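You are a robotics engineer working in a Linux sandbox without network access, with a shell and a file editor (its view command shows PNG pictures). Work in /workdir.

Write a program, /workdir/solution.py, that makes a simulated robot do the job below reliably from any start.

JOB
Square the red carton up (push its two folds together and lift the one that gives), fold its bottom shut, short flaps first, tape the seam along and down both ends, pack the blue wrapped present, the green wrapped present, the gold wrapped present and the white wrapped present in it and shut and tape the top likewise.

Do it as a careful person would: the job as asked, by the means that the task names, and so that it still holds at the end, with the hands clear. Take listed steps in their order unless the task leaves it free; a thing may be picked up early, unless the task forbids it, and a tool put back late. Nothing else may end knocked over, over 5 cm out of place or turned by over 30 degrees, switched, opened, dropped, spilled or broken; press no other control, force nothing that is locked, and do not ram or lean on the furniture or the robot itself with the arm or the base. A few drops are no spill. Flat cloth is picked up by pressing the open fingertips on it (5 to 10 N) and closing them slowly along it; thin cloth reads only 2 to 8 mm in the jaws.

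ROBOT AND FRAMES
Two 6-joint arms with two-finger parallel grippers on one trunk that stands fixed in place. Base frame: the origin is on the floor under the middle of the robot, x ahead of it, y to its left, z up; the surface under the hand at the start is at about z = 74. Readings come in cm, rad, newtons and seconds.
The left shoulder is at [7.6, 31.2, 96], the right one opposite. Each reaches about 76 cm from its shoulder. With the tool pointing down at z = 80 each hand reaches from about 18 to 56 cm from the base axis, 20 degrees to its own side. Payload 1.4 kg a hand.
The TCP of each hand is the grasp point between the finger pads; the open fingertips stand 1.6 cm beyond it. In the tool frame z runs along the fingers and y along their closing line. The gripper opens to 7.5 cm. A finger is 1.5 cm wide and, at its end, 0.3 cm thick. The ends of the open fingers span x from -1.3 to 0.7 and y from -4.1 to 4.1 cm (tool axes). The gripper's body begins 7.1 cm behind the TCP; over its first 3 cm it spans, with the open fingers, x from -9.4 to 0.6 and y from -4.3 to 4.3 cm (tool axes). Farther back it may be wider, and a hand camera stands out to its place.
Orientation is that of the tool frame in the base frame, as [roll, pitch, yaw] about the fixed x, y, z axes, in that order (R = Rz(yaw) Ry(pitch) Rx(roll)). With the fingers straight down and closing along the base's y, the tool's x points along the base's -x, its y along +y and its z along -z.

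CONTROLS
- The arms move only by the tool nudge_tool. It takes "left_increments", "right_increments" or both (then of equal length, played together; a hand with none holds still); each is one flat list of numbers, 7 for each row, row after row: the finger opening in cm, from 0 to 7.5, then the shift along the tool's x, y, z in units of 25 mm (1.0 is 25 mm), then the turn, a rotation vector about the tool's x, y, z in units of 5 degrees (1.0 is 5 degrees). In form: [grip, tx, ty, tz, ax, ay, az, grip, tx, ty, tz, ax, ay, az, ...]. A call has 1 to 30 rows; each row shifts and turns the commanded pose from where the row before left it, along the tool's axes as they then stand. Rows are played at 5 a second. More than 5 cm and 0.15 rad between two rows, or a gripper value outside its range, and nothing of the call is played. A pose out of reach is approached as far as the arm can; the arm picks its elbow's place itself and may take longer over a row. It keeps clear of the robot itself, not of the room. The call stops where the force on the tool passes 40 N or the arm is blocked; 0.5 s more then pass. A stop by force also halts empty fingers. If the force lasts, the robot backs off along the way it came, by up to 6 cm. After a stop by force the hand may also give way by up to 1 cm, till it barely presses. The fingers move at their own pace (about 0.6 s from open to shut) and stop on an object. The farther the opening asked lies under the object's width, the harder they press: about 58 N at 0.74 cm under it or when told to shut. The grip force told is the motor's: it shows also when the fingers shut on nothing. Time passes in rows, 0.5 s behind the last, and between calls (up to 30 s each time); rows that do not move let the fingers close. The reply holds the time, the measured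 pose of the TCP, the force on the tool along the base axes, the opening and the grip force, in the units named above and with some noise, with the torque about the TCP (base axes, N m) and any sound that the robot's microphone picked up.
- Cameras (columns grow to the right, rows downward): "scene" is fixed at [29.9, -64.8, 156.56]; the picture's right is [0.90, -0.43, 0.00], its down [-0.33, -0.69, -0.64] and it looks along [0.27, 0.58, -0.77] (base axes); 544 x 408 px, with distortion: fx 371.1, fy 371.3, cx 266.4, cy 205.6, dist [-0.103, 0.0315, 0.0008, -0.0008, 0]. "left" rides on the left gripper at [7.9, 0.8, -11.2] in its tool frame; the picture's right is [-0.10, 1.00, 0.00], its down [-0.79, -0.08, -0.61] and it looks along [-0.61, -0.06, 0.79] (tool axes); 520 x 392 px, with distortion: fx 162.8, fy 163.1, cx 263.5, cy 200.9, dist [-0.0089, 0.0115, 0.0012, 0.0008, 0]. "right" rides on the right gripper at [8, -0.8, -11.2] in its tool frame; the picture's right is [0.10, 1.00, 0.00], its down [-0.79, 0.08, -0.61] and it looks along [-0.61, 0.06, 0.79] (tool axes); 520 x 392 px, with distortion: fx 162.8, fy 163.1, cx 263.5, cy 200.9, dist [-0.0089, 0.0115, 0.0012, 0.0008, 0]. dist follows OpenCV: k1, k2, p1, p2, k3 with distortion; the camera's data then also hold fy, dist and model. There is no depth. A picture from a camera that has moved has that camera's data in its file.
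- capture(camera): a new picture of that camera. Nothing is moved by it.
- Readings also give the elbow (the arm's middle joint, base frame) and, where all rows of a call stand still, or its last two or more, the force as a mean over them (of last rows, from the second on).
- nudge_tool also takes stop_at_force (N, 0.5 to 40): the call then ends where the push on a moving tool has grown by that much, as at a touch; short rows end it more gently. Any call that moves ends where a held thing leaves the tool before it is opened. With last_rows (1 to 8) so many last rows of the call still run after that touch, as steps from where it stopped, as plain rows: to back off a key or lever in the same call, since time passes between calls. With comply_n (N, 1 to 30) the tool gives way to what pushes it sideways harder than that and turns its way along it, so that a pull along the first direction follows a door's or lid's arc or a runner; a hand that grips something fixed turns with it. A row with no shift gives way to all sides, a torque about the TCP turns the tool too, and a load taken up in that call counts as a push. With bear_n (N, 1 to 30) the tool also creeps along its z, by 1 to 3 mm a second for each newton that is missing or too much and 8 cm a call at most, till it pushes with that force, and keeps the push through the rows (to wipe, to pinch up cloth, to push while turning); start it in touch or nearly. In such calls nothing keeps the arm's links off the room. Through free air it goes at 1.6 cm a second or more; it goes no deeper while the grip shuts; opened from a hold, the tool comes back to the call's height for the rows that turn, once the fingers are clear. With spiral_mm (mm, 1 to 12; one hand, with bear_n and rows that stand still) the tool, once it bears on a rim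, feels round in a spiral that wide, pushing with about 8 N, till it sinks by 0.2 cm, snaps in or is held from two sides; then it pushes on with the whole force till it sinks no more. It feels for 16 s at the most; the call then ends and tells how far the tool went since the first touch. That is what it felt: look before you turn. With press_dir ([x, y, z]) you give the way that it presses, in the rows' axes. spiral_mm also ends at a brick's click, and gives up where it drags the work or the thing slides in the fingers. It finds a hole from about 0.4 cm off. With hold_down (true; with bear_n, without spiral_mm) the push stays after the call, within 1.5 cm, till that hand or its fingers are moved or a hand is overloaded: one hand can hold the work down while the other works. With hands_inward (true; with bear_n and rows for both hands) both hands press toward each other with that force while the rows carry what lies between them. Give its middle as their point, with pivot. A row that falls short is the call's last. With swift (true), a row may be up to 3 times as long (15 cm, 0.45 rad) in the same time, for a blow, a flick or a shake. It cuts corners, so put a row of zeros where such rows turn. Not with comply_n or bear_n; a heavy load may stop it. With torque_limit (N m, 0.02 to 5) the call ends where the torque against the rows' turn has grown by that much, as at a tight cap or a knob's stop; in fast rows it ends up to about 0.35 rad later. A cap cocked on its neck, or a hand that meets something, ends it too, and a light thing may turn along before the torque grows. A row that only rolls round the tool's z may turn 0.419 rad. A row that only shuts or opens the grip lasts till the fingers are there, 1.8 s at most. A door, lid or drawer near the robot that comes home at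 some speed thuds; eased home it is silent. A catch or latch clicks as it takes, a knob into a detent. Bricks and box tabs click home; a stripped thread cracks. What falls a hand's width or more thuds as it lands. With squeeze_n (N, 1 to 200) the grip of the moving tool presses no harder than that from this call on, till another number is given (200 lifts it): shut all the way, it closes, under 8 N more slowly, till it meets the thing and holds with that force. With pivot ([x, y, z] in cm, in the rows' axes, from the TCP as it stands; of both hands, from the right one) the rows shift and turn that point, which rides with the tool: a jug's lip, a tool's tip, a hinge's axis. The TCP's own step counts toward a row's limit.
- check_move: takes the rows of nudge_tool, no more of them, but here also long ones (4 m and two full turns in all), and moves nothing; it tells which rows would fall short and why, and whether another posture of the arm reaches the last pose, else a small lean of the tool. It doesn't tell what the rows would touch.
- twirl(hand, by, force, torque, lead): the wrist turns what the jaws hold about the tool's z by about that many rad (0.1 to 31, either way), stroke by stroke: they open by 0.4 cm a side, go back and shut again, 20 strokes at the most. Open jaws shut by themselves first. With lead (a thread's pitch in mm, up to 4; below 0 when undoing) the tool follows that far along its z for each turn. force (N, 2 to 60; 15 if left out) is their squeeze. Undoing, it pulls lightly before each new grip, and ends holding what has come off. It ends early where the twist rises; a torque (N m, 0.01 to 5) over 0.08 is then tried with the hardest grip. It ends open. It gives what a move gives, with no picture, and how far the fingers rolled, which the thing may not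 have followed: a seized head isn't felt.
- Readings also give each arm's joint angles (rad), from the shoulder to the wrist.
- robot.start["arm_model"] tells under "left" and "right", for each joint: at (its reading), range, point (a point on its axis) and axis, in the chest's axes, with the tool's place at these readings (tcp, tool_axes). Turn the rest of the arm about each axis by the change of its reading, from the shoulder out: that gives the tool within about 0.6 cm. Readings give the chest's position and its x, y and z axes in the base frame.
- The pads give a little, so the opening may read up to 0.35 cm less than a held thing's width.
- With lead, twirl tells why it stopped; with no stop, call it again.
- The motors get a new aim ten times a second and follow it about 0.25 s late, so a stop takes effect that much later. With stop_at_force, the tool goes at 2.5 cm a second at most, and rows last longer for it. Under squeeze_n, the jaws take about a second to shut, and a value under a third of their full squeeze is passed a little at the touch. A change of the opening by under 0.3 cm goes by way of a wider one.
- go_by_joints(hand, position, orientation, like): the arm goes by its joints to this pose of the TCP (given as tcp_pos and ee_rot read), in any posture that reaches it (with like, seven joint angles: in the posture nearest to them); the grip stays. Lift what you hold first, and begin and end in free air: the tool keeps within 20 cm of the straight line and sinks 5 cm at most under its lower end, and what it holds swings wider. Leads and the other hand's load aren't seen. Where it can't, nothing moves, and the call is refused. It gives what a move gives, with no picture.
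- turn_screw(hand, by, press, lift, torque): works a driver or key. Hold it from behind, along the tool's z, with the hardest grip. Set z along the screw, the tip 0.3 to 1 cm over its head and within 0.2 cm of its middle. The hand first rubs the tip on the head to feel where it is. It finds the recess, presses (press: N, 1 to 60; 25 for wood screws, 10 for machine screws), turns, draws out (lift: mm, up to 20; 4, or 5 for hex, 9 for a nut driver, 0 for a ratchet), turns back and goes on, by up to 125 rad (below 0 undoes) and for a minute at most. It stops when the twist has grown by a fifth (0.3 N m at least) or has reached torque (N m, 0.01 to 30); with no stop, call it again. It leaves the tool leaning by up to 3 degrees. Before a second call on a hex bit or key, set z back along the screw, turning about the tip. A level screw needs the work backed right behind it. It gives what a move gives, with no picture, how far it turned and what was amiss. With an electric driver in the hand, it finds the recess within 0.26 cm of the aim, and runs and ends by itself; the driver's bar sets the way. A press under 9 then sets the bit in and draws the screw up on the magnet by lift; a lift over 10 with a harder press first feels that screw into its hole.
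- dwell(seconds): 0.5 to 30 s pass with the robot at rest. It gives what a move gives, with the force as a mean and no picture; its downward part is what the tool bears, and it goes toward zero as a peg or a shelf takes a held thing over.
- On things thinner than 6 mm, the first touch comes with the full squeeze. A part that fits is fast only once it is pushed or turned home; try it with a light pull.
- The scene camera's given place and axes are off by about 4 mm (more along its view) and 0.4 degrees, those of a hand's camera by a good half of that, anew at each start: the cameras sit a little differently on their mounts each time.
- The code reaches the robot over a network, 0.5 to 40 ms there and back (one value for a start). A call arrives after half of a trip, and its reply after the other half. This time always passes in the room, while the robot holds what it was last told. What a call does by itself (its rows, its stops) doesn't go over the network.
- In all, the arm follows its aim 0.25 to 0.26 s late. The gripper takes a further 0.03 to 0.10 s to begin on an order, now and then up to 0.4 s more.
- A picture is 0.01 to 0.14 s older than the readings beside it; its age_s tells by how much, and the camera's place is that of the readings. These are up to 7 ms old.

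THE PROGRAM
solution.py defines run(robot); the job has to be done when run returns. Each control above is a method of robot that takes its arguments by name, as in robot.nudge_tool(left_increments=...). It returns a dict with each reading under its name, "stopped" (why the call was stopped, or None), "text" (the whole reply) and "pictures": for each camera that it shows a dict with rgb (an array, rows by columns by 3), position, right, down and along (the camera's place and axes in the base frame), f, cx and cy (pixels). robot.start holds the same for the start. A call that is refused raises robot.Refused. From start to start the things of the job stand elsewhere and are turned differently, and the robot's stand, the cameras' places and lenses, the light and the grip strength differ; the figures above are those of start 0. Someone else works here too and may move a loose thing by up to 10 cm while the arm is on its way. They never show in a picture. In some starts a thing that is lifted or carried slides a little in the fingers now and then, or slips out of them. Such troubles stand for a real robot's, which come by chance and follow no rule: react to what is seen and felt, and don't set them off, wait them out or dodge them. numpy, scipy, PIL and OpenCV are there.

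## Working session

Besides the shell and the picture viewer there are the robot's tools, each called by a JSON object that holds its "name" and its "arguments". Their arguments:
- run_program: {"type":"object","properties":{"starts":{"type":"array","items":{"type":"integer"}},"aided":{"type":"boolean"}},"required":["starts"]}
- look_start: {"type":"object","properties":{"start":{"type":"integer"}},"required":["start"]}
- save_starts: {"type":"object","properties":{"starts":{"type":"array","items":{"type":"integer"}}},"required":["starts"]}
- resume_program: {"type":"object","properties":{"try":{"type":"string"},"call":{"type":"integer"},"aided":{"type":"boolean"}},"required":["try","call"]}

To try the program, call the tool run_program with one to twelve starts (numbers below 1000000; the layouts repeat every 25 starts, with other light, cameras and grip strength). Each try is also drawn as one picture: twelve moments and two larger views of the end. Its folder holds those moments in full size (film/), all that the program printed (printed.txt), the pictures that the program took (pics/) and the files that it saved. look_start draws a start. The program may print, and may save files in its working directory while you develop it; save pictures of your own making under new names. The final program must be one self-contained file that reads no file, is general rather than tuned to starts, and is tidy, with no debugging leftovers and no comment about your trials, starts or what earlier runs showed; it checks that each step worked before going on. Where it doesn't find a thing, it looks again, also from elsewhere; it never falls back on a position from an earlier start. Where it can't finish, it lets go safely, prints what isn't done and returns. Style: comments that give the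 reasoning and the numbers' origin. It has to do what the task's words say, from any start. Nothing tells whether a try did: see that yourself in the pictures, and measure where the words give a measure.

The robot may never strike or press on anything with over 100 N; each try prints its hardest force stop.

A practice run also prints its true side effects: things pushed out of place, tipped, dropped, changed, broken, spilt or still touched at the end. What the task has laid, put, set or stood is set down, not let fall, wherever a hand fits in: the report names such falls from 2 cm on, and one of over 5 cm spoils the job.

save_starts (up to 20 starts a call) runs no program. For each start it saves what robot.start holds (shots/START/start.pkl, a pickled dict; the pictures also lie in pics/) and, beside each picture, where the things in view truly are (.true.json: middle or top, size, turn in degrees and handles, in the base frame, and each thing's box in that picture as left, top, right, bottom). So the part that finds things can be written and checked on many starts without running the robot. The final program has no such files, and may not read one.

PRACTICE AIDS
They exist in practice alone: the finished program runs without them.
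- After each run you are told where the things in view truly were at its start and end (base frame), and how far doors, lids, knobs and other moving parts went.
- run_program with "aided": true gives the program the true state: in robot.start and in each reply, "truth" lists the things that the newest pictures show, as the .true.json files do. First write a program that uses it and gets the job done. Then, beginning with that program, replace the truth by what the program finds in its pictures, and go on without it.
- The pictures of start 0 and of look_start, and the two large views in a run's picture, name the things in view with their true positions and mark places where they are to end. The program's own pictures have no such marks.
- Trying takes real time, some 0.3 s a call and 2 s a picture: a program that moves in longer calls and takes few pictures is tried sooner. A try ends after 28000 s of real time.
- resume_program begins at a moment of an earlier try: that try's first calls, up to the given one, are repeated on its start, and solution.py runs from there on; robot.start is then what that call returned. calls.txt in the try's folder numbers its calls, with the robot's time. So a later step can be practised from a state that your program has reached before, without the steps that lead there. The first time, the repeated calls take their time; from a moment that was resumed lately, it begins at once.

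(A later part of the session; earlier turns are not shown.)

```bash
cd /workdir && wc -l src/*.py && tail -40 runs/066_start124/log.txt
```

```text
    98 src/a_geom.py
   334 src/b_arm.py
   344 src/c_see.py
   339 src/d_job.py
    86 src/dev.py
   308 src/e_square.py
     6 src/exp.py
   209 src/f_shut.py
   268 src/g_tape.py
   347 src/h_pack.py
   131 src/i_run.py
  2470 total
   pick hover left -9.35 [26.]
   find gun 56.0,-14.7,-46.8 0.00
   find gun 43.9,-12.7,-117.8 0.02
   pick hover left -5.38 [26.]
   find gun 56.0,-14.7,-55.3 0.00
   find gun 43.8,-12.7,-117.8 0.02
   pick hover left -14.20 [26.]
   find gun 56.0,-14.7,-55.3 0.00
   find gun 42.0,-12.0,-105.9 0.02
   pick hover left -1.57 [26.]
   find gun 58.4,-80.5,-182.8 0.00
   find gun 42.0,-12.0,-105.9 0.02
408 RETRY the gun is not to be found ['track_down2245'] T 40.9,-12.8,87.1/145 r92 bb90 fb90 lb90
416 see 40.3,-12.5,87.0/-35 r92 f90,90,90,90 q0.69 l -0.8,1.0,-0.7,-0.8,3.8,2.8 r -0.4,0.3,-0.7,2.1,2.3,1.2 T 40.9,-12.8,87.1/145 r92 bb90 fb90 lb90 rb90 3s
   pick hover right 1.00 [66.]
   find gun 45.2,-11.0,39.2 0.06
   find gun 49.4,-81.0,-65.8 0.00
   pick hover right 1.00 [66.]
   find gun 33.2,-12.2,75.2 0.05
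   find gun 27.4,-81.0,-29.8 0.00
   pick hover right 1.00 [66.]
   find gun 71.4,-37.0,-14.3 0.00
   find gun 49.5,-50.9,105.2 0.23
   pick hover right 1.00 [66.]
   find gun 50.0,-51.3,-84.2 0.23
   find gun 42.7,-12.3,-107.6 0.02
   pick hover left -9.35 [26.]
   find gun 55.4,-19.0,147.7 0.00
   find gun 38.3,-12.4,-94.0 0.02
   pick hover left -5.38 [26.]
   find gun 55.9,-18.5,134.7 0.00
   find gun 43.9,-12.7,-118.2 0.03
   pick hover left -14.19 [26.]
   find gun 56.4,-18.5,142.7 0.00
   find gun 38.1,-12.4,-93.7 0.02
   pick hover left -1.56 [26.]
   find gun 56.4,-18.5,142.7 0.00
   find gun 44.4,-12.5,-119.5 0.02
438 RETRY the gun is not to be found ['track_down2245'] T 40.9,-12.8,87.1/145 r92 bb90 fb90 lb90
TROUBLE the gun is not to be found
```

```bash
cd /workdir && cat src/g_tape.py
```

```text
# ---------------------------------------------------------------- taping
GUN_BALLS = np.array([(-4, 0, 0, 2), (0, 0, 0, 2), (4, 0, 0, 2), (*ROLL, 5.7), (19, -1.5, 0, 2), (*ROLLER, 1.25)])
GUN_WEIGHT = 4.4
# A hold is the side of the camera (1 towards the roller) and the lean of the fingers. The gun can be fetched only with
# the camera towards the handle's end. Held so, its way along the seam is longer than the arm's, so it is regripped.
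TAPING = 1, 15


def on_handle(job, pose, face, lean, above=0):
    """The right hand on the gun's handle, close to the roll, where the gun's weight twists it least."""
    ahead = az(pose[2])
    R = frame(ahead * col(sin(lean)) - Z * col(cos(lean)), face * ahead)
    return job.spot(pose, GUN_HALF - .3 + above) + 4.5 * ahead + R @ TIP, R


def gun_in_hand(job, hold):
    """The middle of the handle and the gun's axes, in tool axes."""
    x, R = on_handle(job, O, *hold)
    return (job.spot(O, GUN_HALF) - x) @ R + TIP, R.T


def fetching(job, *poses):
    """The rating of the best hold for taking the gun from, or to, these poses, and that hold."""
    leans = np.arange(15, 46, 5)
    score = job.rate(job.right, [on_handle(job, pose, -1, leans, above) for pose in poses for above in (0, 6)], 6, ('gun', 'arm'), .5)
    best = np.argmax(score - leans / 100)
    return score[best], (-1, leans[best])


def grip_gun(job, hold, back=0):
    """Shuts the jaws on the handle, by so much nearer to its end than usual."""
    arm, tilts = job.right, grid(range(0, 31, 5))

    def at(above, tilt=0):
        pose = job.places['gun']
        return on_handle(job, pose - back * az(pose[2]), hold[0], hold[1] + tilt, above)

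    for _ in job.until_still('gun'):
        job.travel(arm, *at(12, *job.choose(arm, tilts, lambda tilt: [at(12, tilt)], 6, cost=tilts[:, 0] / 100)), 6)
        job.spy('gun', arm)
    job.travel(arm, *at(6), 6)
    for above in (3.5, 0):
        arm.move(*at(above), step=1)
    job.grasp(arm, 'gun', 2 * HANDLE[1])


def lift_gun(job, hold):
    middle, axes = gun_in_hand(job, hold)
    job.right.carry(np.c_[middle + GUN_BALLS[:, :3] @ axes.T, GUN_BALLS[:, 3]], (GUN_WEIGHT, middle + axes @ (10 * X)))
    job.right.shift(5 * Z, step=1)


def draw_gun(job):
    """Takes a gun that lies too far off by its handle's end, and slides it closer."""
    arm, pose = job.right, job.places['gun']
    grip_gun(job, fetching(job, pose - 8 * az(pose[2]))[1], 8)
    by = -7 * az(arm.bearing(arm.p))
    arm.shift(by, force=.3 * by, step=.8)
    job.release(arm, 6)
    job.note('gun', job.places['gun'] + by)
    arm.shift(7 * Z, step=1.5)


def hub_in_hand(job):
    """The roll's blue hub in the hand's picture. The camera is 8 cm from it, so any sliding in the fingers shows."""
    (p, R), (middle, axes), view = job.right.reading(), gun_in_hand(job, TAPING), job.view(job.right)
    rim = middle + (ROLL + GUN_HALF * Z + 4.6 * az(np.arange(0, 360, 20))) @ axes.T
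    face = cv2.convexHull(view.project(p + rim @ R.T, np.zeros(6)).astype(np.int32))
    return (cv2.fillConvexPoly(np.zeros(view.open.shape, np.uint8), face, 1) > 0) & (view.blue > view.red + .2)


def lay_gun(job, pose, hold):
    job.set_down(job.right, pose, *on_handle(job, pose, *hold))


def gun_stand(job, hold):
    """A free place on the table where the gun lies across the arm's way, and can be held from either side."""
    arm, poses = job.right, grid(np.arange(job.front + 3, 58, 2), np.arange(-72, -24, 2), range(-130, 131, 10))
    balls = job.spot(poses.T, GUN_HALF)[:, None] + GUN_BALLS[:, :3] @ np.swapaxes(rot(Z, poses[:, 2]), 1, 2)
    room = [balls[..., 0] - job.front, balls[..., 1] - job.side + 97, norm(balls[..., :2] - job.work[:2]) - 20]
    room = (np.min(room + [box.distance(balls) for box in job.boxes(('gun',))], 0) - GUN_BALLS[:, 3]).min(1)
    poses, room = poses[room > 0], room[room > 0]
    return job.choose(arm, poses, lambda *pose: [on_handle(job, pose, *one, above) for one in (hold, TAPING) for above in (0, 8)],
                      6, ('gun', 'arm'), np.maximum(1 - room / 5, 0) + norm(poses - job.home) / 400, .5)


class Roller:
    """The gun's roller on its way over the carton, from the far wall to the near one."""

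    def __init__(self, job):
        self.job, self.arm, self.aside = job, job.right, 0
        middle, self.axes = gun_in_hand(job, TAPING)
        self.arm.at = middle + self.axes @ ROLLER

    def pose(self, along, above, slope):
        """The gun stands in the seam's plane, with its handle rising towards the robot by this slope."""
        carton = self.job.carton
        return carton.at(along, self.aside, above), rot(Z, carton.yaw) @ rot(Y, slope) @ rot(X, 90) @ self.axes.T

    def go(self, along, above, slope, ahead=0, down=0, step=.6):
        """Returns where the roller has got to, along the seam and above the rim."""
        carton = self.job.carton
        if not self.arm.move(*self.pose(along, above, slope), force=ahead * az(carton.yaw) - down * Z, step=step):
            raise Trouble('the gun was stopped')
        got = (self.arm.point() - carton.rim) @ rot(Z, carton.yaw)
        self.aside = np.clip(self.aside - .6 * got[1], -1.5, 1.5)
        log(self.job.robot.n, 'aim %.1f %.1f g%.0f' % (along, above, slope), 'at', f1(got), 'F', f1(self.arm.pushing() @ rot(Z, carton.yaw)), roller_truth(self.job))
        return got[0], got[2]


def flatten(job):
    """Presses the roof flat with one fingertip on each flap, and holds the carton so."""
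    arm = job.left

    def press(heading, dip, above, gap=None, force=0):
        z = aim(job.carton.yaw + heading, dip)[..., 2]
        return Aim(job.carton.at(-7.5, 0, above), frame(z, np.cross(az(job.carton.yaw + 90 + .7 * heading), z)), gap, -force * Z)

    options = grid(range(-40, 1, 10), range(52, 71, 2))
    for _ in job.until_still():
        heading, dip = job.choose(arm, options, lambda heading, dip: [press(heading, dip - 6, 9), press(heading, dip, .4, force=16)],
                                  OPEN, ('carton', 'arm'), abs(options[:, 0] + 25) / 100 + options[:, 1] / 30)
        job.travel(arm, *press(heading, dip - 6, 9)[:2], OPEN)
        job.look(arm, shift=.7)
    ridge = 4.3 / np.tan(np.radians(min(job.carton.upper[[LEFT, RIGHT]])))
    for step in (press(heading, dip - 6, ridge + 2), press(heading, dip - 4, ridge, force=1), press(heading, dip - 2, .6 * ridge, force=6),
                 press(heading, dip, .6, 5, 12), press(heading, dip, .4, force=16)):
        if not job.move({arm: [step]}, 1):
            raise Trouble('the left hand was stopped on the roof')
        note(job, 'flatten', f1((arm.point() - job.carton.rim) @ rot(Z, job.carton.yaw)), f1(arm.pushing()))
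    if (arm.point() - job.carton.rim)[2] > 1.5:
        raise Trouble('the flaps do not go down')
    roof = job.carton.upper
    job.expect(job.carton.changed(upper=[90] * 4))
    job.look(arm, shift=.7)
    job.guesses = [job.carton.changed(upper=roof)]


def hold_aside(job):
    """Moves the left hand from the seam to the carton's left side, out of the gun's way."""
    arm, carton = job.left, job.carton
    ahead = az(carton.yaw)

    def press(along, heading, dip, above, force=O):
        return Aim(carton.at(along, 6.3, above), aim(carton.yaw + heading, dip), 0, force)

    arm.move(force=O, step=1)
    job.move({arm: [Aim(arm.aimed() + 4 * Z), Aim(arm.aimed() + 5 * Z + 6 * az(carton.yaw + 90), grip=0)]}, 1.5)
    job.things['lane'] = [Box(carton.at(-10, 0, 18), rot(Z, carton.yaw), [52, 2 * GUN_HALF, 32])]
    options = grid((-5, -2, 1), range(-80, -29, 10), range(46, 67, 4))
    way = job.choose(arm, options, lambda *way: [press(*way, 4), press(*way, .4, -14 * Z - 2.5 * ahead)], 0, ('carton', 'arm'), room=1)
    del job.things['lane']
    job.travel(arm, *press(*way, 4)[:2], 0)
    if not job.move({arm: [press(*way, .5, -Z), press(*way, .4, -14 * Z)]}, 1):
        raise Trouble('the left hand was stopped on the carton')


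def run_tape(job, hub):
    """Lays one strip up the far wall, along the seam and down the near wall. It sticks where the roller bears 4 N or more."""
    roller, wall = Roller(job), LONG + BOARD + GUN_BALLS[-1, 3]
    # At this slope the gun's neck clears the carton's edge, and the right wrist the left one.
    steep = 74
    job.travel(job.right, *roller.pose(wall + 3, 9, steep))
    now = hub_in_hand(job)
    note(job, 'hub %.2f' % ((hub & now).sum() / (hub | now).sum()), hub.sum(), roller_truth(job))
    if (hub & now).sum() < .7 * (hub | now).sum():
        raise Trouble('the gun has slid in the fingers')
    flatten(job)
    roller.go(wall + 2.2, 2, steep, step=1.5)
    roller.go(wall + 2.2, -5, steep, step=1)
    s, z = roller.go(wall, -5, steep, -1.5)
    job.heard = ''
    for above, push in ((-5, 3.5), (-5, 5.5), (-3.8, 5.5), (-2.6, 5.5), (-1.4, 5.5), (-1, 2.5)):
        s, z = roller.go(s, above, steep, -push)
    if 'rip' not in job.heard:
        raise Trouble('the tape does not stick to the far wall')
    # Round the edges it goes lightly, or the soft arm would jump.
    far = s
    for above in np.arange(-.4, 3.5, .4):
        s, z = roller.go(far, above, steep, -2)
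        if s < far - 1.2:
            break
    # Pressed down right at the edge, the roller would slip back off it.
    s, top = roller.go(far - 2.2, 1.4, steep, -1, 1)
    for along in (far - 2.2, 9, 7.5, 6, 3.5, 1, -1.5, -4, -6.5, -9):
        if along == 3.5:                  # the tape now holds the flaps down
            hold_aside(job)
        s, top = roller.go(along, top, min(steep, 60 + 1.8 * along + 4 * (along > 4)), -.7, 6, .6 if along > 4 else 1)
        if top < -.2 or abs(s - along) > 2:
            raise Trouble('the roller does not run along the top')
    for along in np.arange(-9.8, -15, -.5):
        s, z = roller.go(along, top, 42, 0, 2.5)
        if z < top - 1.2:
            break
    else:
        raise Trouble('the roller did not find the near edge')
    s, z = roller.go(-wall, -1.7, 42, 2, .5)
    job.left.move(force=-14 * Z - 2.5 * az(job.carton.yaw), step=1)
    # Tipped on at the end, the gun brings its blade down on the tape.
    job.heard = ''
    for above, slope, push in [(-1.9, 42, 4)] + [(above, 42, 5.5) for above in (-1.9, -2.8, -3.7, -4.6, -5.4)] + [
            (-5.4, slope, 3) for slope in range(46, 71, 4)]:
        roller.go(s, above, slope, push, slope == 42)
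        if 'snap' in job.heard:
            break
    else:
        raise Trouble('the tape was not cut')
    roller.go(s - 3, above + .4, slope, step=1)
    roller.go(s - 4, 5, slope, step=2)
    job.right.at = TIP
    job.left.move(force=O, step=1)
    job.left.shift(6 * Z + 8 * az(job.carton.yaw + 90), step=2)


def check_tape(job):
    """Looks at the seam and at the near wall. The tape is brown, so much less red than the carton."""
    job.overlook()
    views = job.look(job.left, job.right)
    if min(job.carton.upper) < 80:
        raise Trouble('the tape does not hold the flaps')
    for spots, facing, where in ((job.carton.at(np.arange(-10, 11), 0, BOARD), Z, 'along the seam'),
                                 (job.carton.at(-LONG - BOARD, 0, -np.arange(1, 3.1, .5)), -az(job.carton.yaw), 'down the end')):
        seen, brown = 0, 0
        for view in views:
            pixels = view.project(spots)
            shown = view.read(view.open, pixels) & (unit(view.place - spots) @ facing > .25)
            seen, brown = seen + shown.sum(), brown + (shown & (view.read(view.red, pixels) < .8)).sum()
        log('   tape', where, brown, seen)
        if brown < .75 * seen:
            raise Trouble('the tape does not run ' + where)


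def turn_gun(job):
    """Lays the gun where it can be taken for taping, unless it lies so."""
    if job.rate(job.right, [on_handle(job, job.places['gun'][:, None], *TAPING, above) for above in (0, 8)], 6, ('gun', 'arm'), .5)[0] > .5:
        return
    for _ in range(2):
        if fetching(job, job.places['gun'])[0] < .3:
            draw_gun(job)
    hold = fetching(job, job.places['gun'])[1]
    stand = gun_stand(job, hold)
    grip_gun(job, hold)
    lift_gun(job, hold)
    lay_gun(job, stand, hold)


def tape(job):
    turn_gun(job)
    grip_gun(job, TAPING)
    hub = hub_in_hand(job)
    lift_gun(job, TAPING)
    run_tape(job, hub)
    lay_gun(job, job.places['gun'], TAPING)
    check_tape(job)


def return_gun(job):
    """Lays the gun back, or up to 3 cm short of its place if that is at the very end of the arm's reach."""
    for short in (0, 1.5, 3):
        goal = job.home - short * az(job.right.bearing(job.home))
        score, hold = fetching(job, job.places['gun'], goal)
        if score > .3:
            break
    grip_gun(job, hold)
    lift_gun(job, hold)
    lay_gun(job, goal, hold)
```

```bash
cd /workdir && cat src/a_geom.py src/b_arm.py
```

```text
import contextlib
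import itertools
from collections import namedtuple

import cv2
import numpy as np
from scipy.linalg import block_diag
from scipy.ndimage import generate_binary_structure, map_coordinates, minimum_filter
from scipy.spatial import cKDTree
from scipy.spatial.transform import Rotation

# Lengths are in cm, forces in N, angles in degrees unless they are joint angles.
X, Y, Z = np.eye(3)
O = np.zeros(3)


class Trouble(Exception):
    """A step did not work."""


# ---------------------------------------------------------------- geometry
# The helpers take arrays of angles too, so that many poses are judged at once.

def col(v):
    return np.asarray(v, float)[..., None]


def norm(v):
    return np.linalg.norm(v, axis=-1)


def unit(v):
    return np.asarray(v, float) / col(norm(v))


def cos(a):
    return np.cos(np.radians(a))


def sin(a):
    return np.sin(np.radians(a))


def az(a):
    """Level unit vector at this azimuth."""
    return X * col(cos(a)) + Y * col(sin(a))


def azimuth(v):
    return np.degrees(np.arctan2(v[..., 1], v[..., 0]))


def wrap(a, period=360):
    return (a + period / 2) % period - period / 2


def mix(a, b, t):
    return a + (b - a) * np.clip(t, 0, 1)


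def rot(axis, angle):
    v = np.asarray(axis) * col(np.radians(angle))
    return Rotation.from_rotvec(v.reshape(-1, 3)).as_matrix().reshape(v.shape + (3,))


def rotvec(R):
    return Rotation.from_matrix(R).as_rotvec(degrees=True)


def frame(z, x):
    """Tool axes with the fingers along z and the flat side turned towards x."""
    z, x = np.broadcast_arrays(unit(z), x)
    x = unit(x - z * col((x * z).sum(-1)))
    return np.stack([x, np.cross(z, x), z], -1)


def aim(heading, dip, roll=0):
    """Tool axes: fingers towards heading and dipping, flat side and camera below."""
    f, c, s = az(heading), col(cos(dip)), col(sin(dip))
    z, x = f * c - Z * s, -f * s - Z * c
    return frame(z, x * col(cos(roll)) + np.cross(z, x) * col(sin(roll)))


def grid(*axes):
    return np.array(list(itertools.product(*axes)), float)


class Box:
    def __init__(self, centre, axes, size):
        self.centre, self.axes, self.half = np.array(centre, float), axes, np.array(size, float) / 2

    def distance(self, points):
        """Negative inside."""
        d = abs((points - self.centre) @ self.axes) - self.half
        return norm(np.maximum(d, 0)) + np.minimum(d.max(-1), 0)

    def corners(self):
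        return self.centre + grid(*[(-1, 1)] * 3) * self.half @ self.axes.T


# ---------------------------------------------------------------- the arms
# Link lengths and joint ranges are those of the robot's arm model.
BASE_X, BASE_Y, BASE_Z, SHOULDER, UPPER, FORE, CRANK, WRIST = 6, 30, 96, 2, 26.4, 24.5, 6, 7.4
TCP = np.array([4.4, 0, 16.63])          # from the wrist's centre, in tool axes
RANGE = np.array([[-2.58, 3.02], [-1.54, 2.06], [.03, 3.05], [-1.536, 1.536], [.035, 3.107], [-2.06, 2.06]])
STIFFNESS = np.array([80, 80, 80, 10, 10, 10]) * 100.0   # N cm/rad, from the give under load
FRICTION = np.array([60, 60, 60, 7, 7, 7.0])             # N cm
TIP = np.array([0, 0, 1.6])
CAMERA = np.array([8, 0, -11.2])
OPEN = 7.5
# The robot's own plate, mast and arm bases, with the 1 cm that its controller keeps from them.
STAND = [Box(centre, np.eye(3), size) for centre, size in (
    ([4, 0, 83], [26, 92, 8]), ([-5, 0, 125], [7, 7, 80]), ([6, 30, 93], [10, 10, 14]), ([6, -30, 93], [10, 10, 14]))]

# Where the tool's working point shall be, the tool's axes, the opening, and the force to exert there.
Aim = namedtuple('Aim', 'x R grip force', defaults=(None, None, None, O))


def inverse(side, p, R, zero=0):
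    """Joint angles for a TCP pose, counted from zero, and how far (rad) they are from their limits."""
    x, z = R[..., 0], R[..., 2]
    w = p - R @ TCP - [BASE_X, side * BASE_Y, BASE_Z]
    psi = azimuth(w)
    out, left = az(psi), az(psi + 90)
    yaw = np.arcsin(np.clip((z * left).sum(-1), -1, 1))
    dip = np.arctan2(-z[..., 2], (z * out).sum(-1))
    under = -col(np.sin(dip)) * out - col(np.cos(dip)) * Z
    roll = np.arctan2((np.cross(under, x) * z).sum(-1), (under * x).sum(-1))
    a, h = (w * out).sum(-1) - SHOULDER - WRIST * np.cos(dip), w[..., 2] + WRIST * np.sin(dip)
    span, fore = np.hypot(a, h), np.hypot(FORE, CRANK)
    bend = np.arccos(np.clip((span ** 2 - UPPER ** 2 - fore ** 2) / (2 * UPPER * fore), -1, 1))
    lean = np.arctan2(a, h) - np.arctan2(fore * np.sin(bend), UPPER + fore * np.cos(bend))
    elbow = bend + np.arctan2(CRANK, FORE)
    q = np.stack([-side * np.radians(psi), lean, elbow, dip - lean - elbow + np.pi / 2,
                  np.pi / 2 + side * yaw, -side * roll], -1) - zero
    margin = np.minimum(q - RANGE[:, 0], RANGE[:, 1] - q).min(-1)
    return q, np.minimum(margin, (UPPER + fore - span) / 10)


def forward(side, q):
    """TCP, tool axes, and a point on each joint's axis with that axis."""
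    q = np.degrees(np.moveaxis(q, -1, 0))
    out, left = az(-side * q[0]), az(90 - side * q[0])

    def leaning(a):
        return out * col(sin(a)) + Z * col(cos(a))

    base = 0 * out + [BASE_X, side * BASE_Y, BASE_Z]
    shoulder = base + SHOULDER * out
    elbow = shoulder + UPPER * leaning(q[1])
    pitch = elbow + FORE * leaning(q[1] + q[2]) + CRANK * leaning(q[1] + q[2] - 90)
    ahead, over = leaning(q[1:4].sum(0)), leaning(q[1:4].sum(0) - 90)
    wrist = pitch + WRIST * ahead
    z = ahead * col(sin(q[4])) - side * left * col(cos(q[4]))
    R = frame(z, -over * col(cos(q[5])) + side * np.cross(z, over) * col(sin(q[5])))
    return (wrist + R @ TCP, R, np.stack([base, shoulder, elbow, pitch, wrist, wrist], -2),
            np.stack([0 * z - side * Z, left, left, left, side * over, -side * z], -2))


def hand_balls(gap):
    """The gripper as balls (x, y, z, radius) in tool axes."""
    h = gap / 2
    finger = [(.1, h + .15, 1.1, .55), (-.3, h + .4, -.6, 1), (-.6, h + 1, -3.6, 1.3), (-4.2, h + 1, -2.9, 1.3),
              (-8, h + 1.1, -5.5, 1.4), (-1, 2.7, -8.4, 1.8), (-7.8, 2.7, -8.4, 1.8)]
    body = [(-4.4, 0, -10, 3.6), (-4.4, 0, -13.5, 3.6), (-4.4, 0, -17, 4), (3.5, 0, -12, 1.2), (8.6, 0, -11.8, 2)]
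    return np.array([(x, s * y, z, r) for x, y, z, r in finger for s in (1, -1)] + body)


class Arm:
    def __init__(self, bot, name, side):
        self.bot, self.name, self.side = bot, name, side
        self.at = TIP                     # the working point, in tool axes
        self.carry()
        self.taken = None                 # the name of what it holds, and the hand's pose as it took that
        self.grip = min(OPEN, self.gap())
        self.zero, self.offset = np.zeros(6), O      # how far the joints and the arm's base are off their readings
        self.rest()

    def gap(self):
        return self.bot.state[self.name + '_finger_gap']

    def reading(self):
        state = self.bot.state
        return (np.array(state[self.name + '_tcp_pos'], float),
                Rotation.from_euler('xyz', state[self.name + '_ee_rot']).as_matrix())

    def bearing(self, p):
        return azimuth(p - [BASE_X, self.side * BASE_Y, 0])

    def angles(self, p, R):
        """What the joints read at a true pose, and their margin."""
        return inverse(self.side, p - self.offset, R, self.zero)

    def true(self, q):
        p, R = forward(self.side, q + self.zero)[:2]
        return p + self.offset, R

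    def pose(self):
        return self.true(inverse(self.side, *self.reading())[0])

    def correct(self, zero, offset):
        """Takes on the errors that pictures have shown. The hand stays where it is."""
        q = self.angles(self.p, self.R)[0]
        self.zero, self.offset = zero, offset
        self.p, self.R = self.true(q)

    def rest(self, loaded=True):
        """Takes the command anew from the measured pose. In free air it leads that by what the load bends the joints."""
        q = inverse(self.side, *self.reading())[0]
        self.command, self.force = forward(self.side, q + loaded * self.weight_torque(q) / STIFFNESS)[:2], O
        self.p, self.R = self.pose()
        self.lost = False                 # set by a stop, which leaves the command in doubt

    def point(self):
        p, R = self.pose()
        return p + R @ self.at

    def aimed(self):
        return self.p + self.R @ self.at

    def joints(self):
        return inverse(self.side, self.p, self.R)[0]

    def levers(self, q, at):
        p, R, points, axes = forward(self.side, q)
        return np.cross(axes, (p + R @ at)[..., None, :] - points)

    def weight_torque(self, q):
        return self.levers(q, self.load[1]) @ Z * self.load[0]

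    def pushing(self):
        """The force that the working point exerts, from how far the soft joints lag (good to 1 N)."""
        q = inverse(self.side, *self.reading())[0]
        torque = (inverse(self.side, *self.command)[0] - q) * STIFFNESS - self.weight_torque(q)
        return np.linalg.lstsq(self.levers(q, self.at) / col(FRICTION), torque / FRICTION, rcond=None)[0]

    def balls(self, q, gap):
        """Centres and radii of balls that cover the arm, the hand and what it holds."""
        p, R, points, axes = forward(self.side, q)
        hand = np.vstack([hand_balls(gap), self.held])
        shoulder, elbow, pitch, wrist = (points[..., i, :] for i in (1, 2, 3, 4))
        over = self.side * axes[..., 4, :]
        crank = 4.5 * unit(np.cross(pitch - elbow, axes[..., 2, :]))
        links = [(wrist + 5.8 * over, 4), (pitch, 4.6), (elbow, 5.5), (mix(shoulder, elbow, .6), 4.5)]
        links += [(mix(elbow + crank, pitch, t), 4) for t in (.1, .33, .55, .78)]
        centres = np.concatenate([p[..., None, :] + hand[:, :3] @ np.swapaxes(R, -1, -2),
                                  np.stack([c for c, _ in links], -2)], -2)
        return centres, np.r_[hand[:, 3], [r for _, r in links]]

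    def row(self, p, R, grip, force):
        """One row. The joints are springs, so the command leads the aim by what force and load bend them."""
        q, margin = self.angles(p, R)
        x = p + R @ self.at
        for _ in range(20):
            if q[3] > RANGE[3, 1]:        # high up the wrist cannot point as steeply, so the hand leans
                R = rot(az(self.bearing(p) + 90), -1.5) @ R
                p = x - R @ self.at
                q, margin = self.angles(p, R)
        if margin < -.15:
            raise Trouble('the %s hand cannot reach %s' % (self.name, p.round()))
        lead = (self.levers(q, self.at) @ force + self.weight_torque(q)) / STIFFNESS
        p1, R1 = forward(self.side, np.clip(q + lead, RANGE[:, 0] + .01, RANGE[:, 1] - .01))[:2]
        p0, R0 = self.command
        shift, turn = R0.T @ (p1 - p0), rotvec(R0.T @ R1)
        allowed = 1 / max(1, norm(shift) / 4.9, norm(turn) / 8.5)
        shift, turn = shift * allowed, turn * allowed
        self.command = p0 + R0 @ shift, R0 @ rot(turn, 1)
        self.p, self.R, self.grip, self.force = p, R, grip, force
        return [float(v) for v in (grip, *shift / 2.5, *turn / 5)]

    def move(self, x=None, R=None, grip=None, force=O, step=3., **options):
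        return self.bot.move({self: [Aim(x, R, grip, force)]}, step, **options)

    def carry(self, balls=(), load=(0, O)):
        """Notes what the hand holds, in tool axes: balls that cover it, and its weight with the place of that."""
        self.held, self.load = np.reshape(balls, (-1, 4)), load

    def shift(self, by, **options):
        return self.move(self.aimed() + by, **options)


class Bot:
    """Both arms, and the things that they have to keep clear of."""

    def __init__(self, robot):
        self.robot, self.state = robot, robot.start
        self.left, self.right = Arm(self, 'left', 1), Arm(self, 'right', -1)
        self.table = 74.
        self.things, self.heard = {}, ''
        self.random = np.random.default_rng(0)

    def other(self, arm):
        return self.right if arm is self.left else self.left

    def play(self, steps, **options):
        """Plays (TCP, axes, opening, force) steps. Tells whether they ran to their end."""
        for k in range(0, len(next(iter(steps.values()))), 30):
            rows = {arm.name + '_increments': [v for step in own[k:k + 30] for v in arm.row(*step)]
                    for arm, own in steps.items()}
            self.state = self.robot.nudge_tool(**rows, **options)
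            self.heard += ''.join(line for line in self.state['text'].splitlines() if line.startswith('heard'))
            stopped = self.state['stopped'] or 'out of reach' in self.state['text']
            if stopped:
                for arm in steps:
                    arm.rest(loaded=not self.state['stopped'])
                self.left.lost = self.right.lost = True
            for arm in steps:
                if arm.taken and arm.gap() < 1:
                    raise Trouble('the %s has slipped from the hand' % called(arm.taken[0]))
            if stopped:
                return False
        return True

    def wait(self, seconds):
        self.state = {**self.state, **self.robot.dwell(seconds=seconds)}

    def move(self, aims, step=3., **options):
        """Straight lines through the aims, with the hands in time; step is the way per row."""
        steps = {arm: [(arm.p, arm.R, arm.grip, arm.force)] for arm in aims}
        for leg in zip(*aims.values()):
            ends, count = [], 1
            for arm, goal in zip(aims, leg):
                p0, R0, grip0, force0 = steps[arm][-1]
                x0 = p0 + R0 @ arm.at
                x, R, grip, force = (old if new is None else new
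                                     for old, new in zip((x0, R0, grip0, force0), Aim(*goal)))
                turn = rotvec(R0.T @ R)
                count = max(count, norm(x - x0) / step, norm(x - R @ arm.at - p0) / step,
                            norm(turn) / min(7, 3.5 * step), norm(force - force0) / (2.5 * step))
                ends.append((arm, x0, x, R0, turn, grip, force0, force))
            for t in np.linspace(0, 1, int(np.ceil(count)) + 1)[1:]:
                for arm, x0, x, R0, turn, grip, force0, force in ends:
                    R = R0 @ rot(turn, t)
                    steps[arm].append((mix(x0, x, t) - R @ arm.at, R, grip, mix(force0, force, t)))
        return self.play({arm: own[1:] for arm, own in steps.items()}, **options)

    def boxes(self, ignore=()):
        return [box for name, boxes in self.things.items() if name not in ignore for box in boxes]

    def clearance(self, arm, q, gap, ignore=()):
        """The least distance of the arm from the table, the things and the other arm."""
        centres, radii = arm.balls(q, gap)
        free = centres[..., 2] - self.table
        for box in self.boxes(ignore) + STAND:
            free = np.minimum(free, box.distance(centres))
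        if 'arm' not in ignore:
            other = self.other(arm)
            for centre, radius in zip(*other.balls(other.joints(), other.grip)):
                free = np.minimum(free, norm(centres - centre) - radius - .7)     # the controller's own margin
        return (free - radii).min(-1)

    def apart(self, left_poses, right_poses, gap):
        """The least distance between the arms as they go through these poses together."""
        (a, ra), (b, rb) = (arm.balls(np.array([inverse(arm.side, x - R @ arm.at, R)[0] for x, R in poses]), gap)
                            for arm, poses in ((self.left, left_poses), (self.right, right_poses)))
        return (norm(a[:, :, None] - b[:, None]) - col(ra) - rb).min()

    def route(self, arm, goal, gap, least):
        """Joint angles of a free way, straight or else by one or two other postures, and the room that it keeps."""
        start = arm.joints()
        ends = self.clearance(arm, np.array([start, goal]), gap)
        t = np.linspace(0, 1, 17)[:, None]

        def slack(a, b, room):
            # Close to its ends the way may be as tight as they are.
            q = a[..., None, :] + (b - a)[..., None, :] * t
            wanted = np.minimum(ends[0] - .3 + 2 * room * norm(q - start), ends[1] - .3 + 2 * room * norm(q - goal))
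            return (self.clearance(arm, q, gap) - np.minimum(room, wanted)).min(-1)

        if slack(start, goal, 3) >= 0:
            return [start, goal], 3
        # First tried are the hand drawn back or lifted from either end, then postures at random.
        p, R = forward(arm.side, np.array([start, goal]))[:2]
        off = grid((0, 5, 10), (0, 5, 10, 16), (0, 8))[:, None]
        p = p + off[..., 1:2] * Z - off[..., :1] * R[..., 2] + off[..., 2:] * arm.side * Y
        drawn = inverse(arm.side, p, np.broadcast_to(R, p.shape + (3,)))[0].reshape(-1, 6)
        # 3 cm cover the lag of an arm at full speed.
        for count, spread, room in ((0, 0, 3), (300, .25, 3), (0, 0, 1.3), (400, .3, 1.3), (600, .6, 1.3), (600, .4, .5)):
            if room < least:
                break
            via = np.vstack([drawn, mix(start, goal, self.random.random((count, 1))) + self.random.normal(0, spread, (count, 6))])
            via = via[((via > RANGE[:, 0] + [0, 0, .7, .1, .1, .1]) & (via < RANGE[:, 1] - [0, 0, .3, .1, .1, .1])).all(1)]
            via = via[(norm(inverse(arm.side, *forward(arm.side, via)[:2])[0] - via) < .01) & (self.clearance(arm, via, gap) > room)]
            first, last = via[slack(start, via, room) >= 0], via[slack(via, goal, room) >= 0]
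            pairs = [(a, b) for a in first for b in last]
            pairs.sort(key=lambda ab: norm(ab[0] - start) + 1.2 * norm(ab[1] - ab[0]) + norm(goal - ab[1]))
            for a, b in pairs[:60]:
                if slack(a, b, room) >= 0:
                    return [start, a, b, goal], room
        raise Trouble('no free way for the %s hand' % arm.name)

    def travel(self, arm, x, R, grip=None, least=0):
        """Takes the working point to x through free air, keeping at least this room on the way."""
        grip = arm.grip if grip is None else grip
        goal = inverse(arm.side, x - R @ arm.at, R)[0]
        if arm.angles(x - R @ arm.at, R)[1] < -.08:
            raise Trouble('the %s hand cannot reach %s' % (arm.name, np.round(x)))
        for _ in range(2):
            if arm.lost:
                arm.rest()
            way, room = self.route(arm, goal, max(grip, arm.gap()), least)
            steps = []
            for a, b in zip(way, way[1:]):
                p, R = forward(arm.side, mix(a, b, col(np.linspace(0, 1, 11))))[:2]
                count = 10 * max(norm(np.diff(p, axis=0)).max() / (.8 + room), abs(b - a)[3:].sum() / 1.6,
                                 norm(rotvec(R[1:] @ np.swapaxes(R[:-1], 1, 2))).max() / 7.3)
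                steps += [(*forward(arm.side, mix(a, b, t))[:2], grip, O)
                          for t in np.linspace(0, 1, int(count) + 2)[1:]]
            if self.play({arm: steps}):
                return
        raise Trouble('the %s hand was stopped on its way' % arm.name)

    def rate(self, arm, poses, gap, ignore=(), room=2.):
        """Rates many ways at once: 1 where all poses keep 0.25 rad from the joints' limits and this room, 0 at none."""
        score = 1.
        for x, R, _, force in (Aim(*pose) for pose in poses):
            p, R = np.broadcast_arrays(col(x - R @ arm.at), R)
            score = np.minimum(score, arm.angles(p[..., 0], R)[1] / .25)
            alive = score > -.5
            q = inverse(arm.side, p[alive, :, 0], R[alive])[0]
            # An arm counts as blocked once a joint gives way by 10.5 degrees.
            give = np.degrees(abs(arm.levers(q, arm.at) @ force) / STIFFNESS).max(-1)
            score[alive] = np.minimum(score[alive], np.minimum(self.clearance(arm, q, gap, ignore) / room, (10.5 - give) / 2))
        return score

    def choose(self, arm, options, poses, gap, ignore=(), cost=0, room=2.):
        """The best of the options. poses(*option) lists points and axes; it is first called with all at once."""
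        score = self.rate(arm, poses(*options.T), gap, ignore, room)
        best = np.argmax(score - cost)
        if score[best] < -.3:
            raise Trouble('no room or reach for the %s hand' % arm.name)
        return options[best]
```

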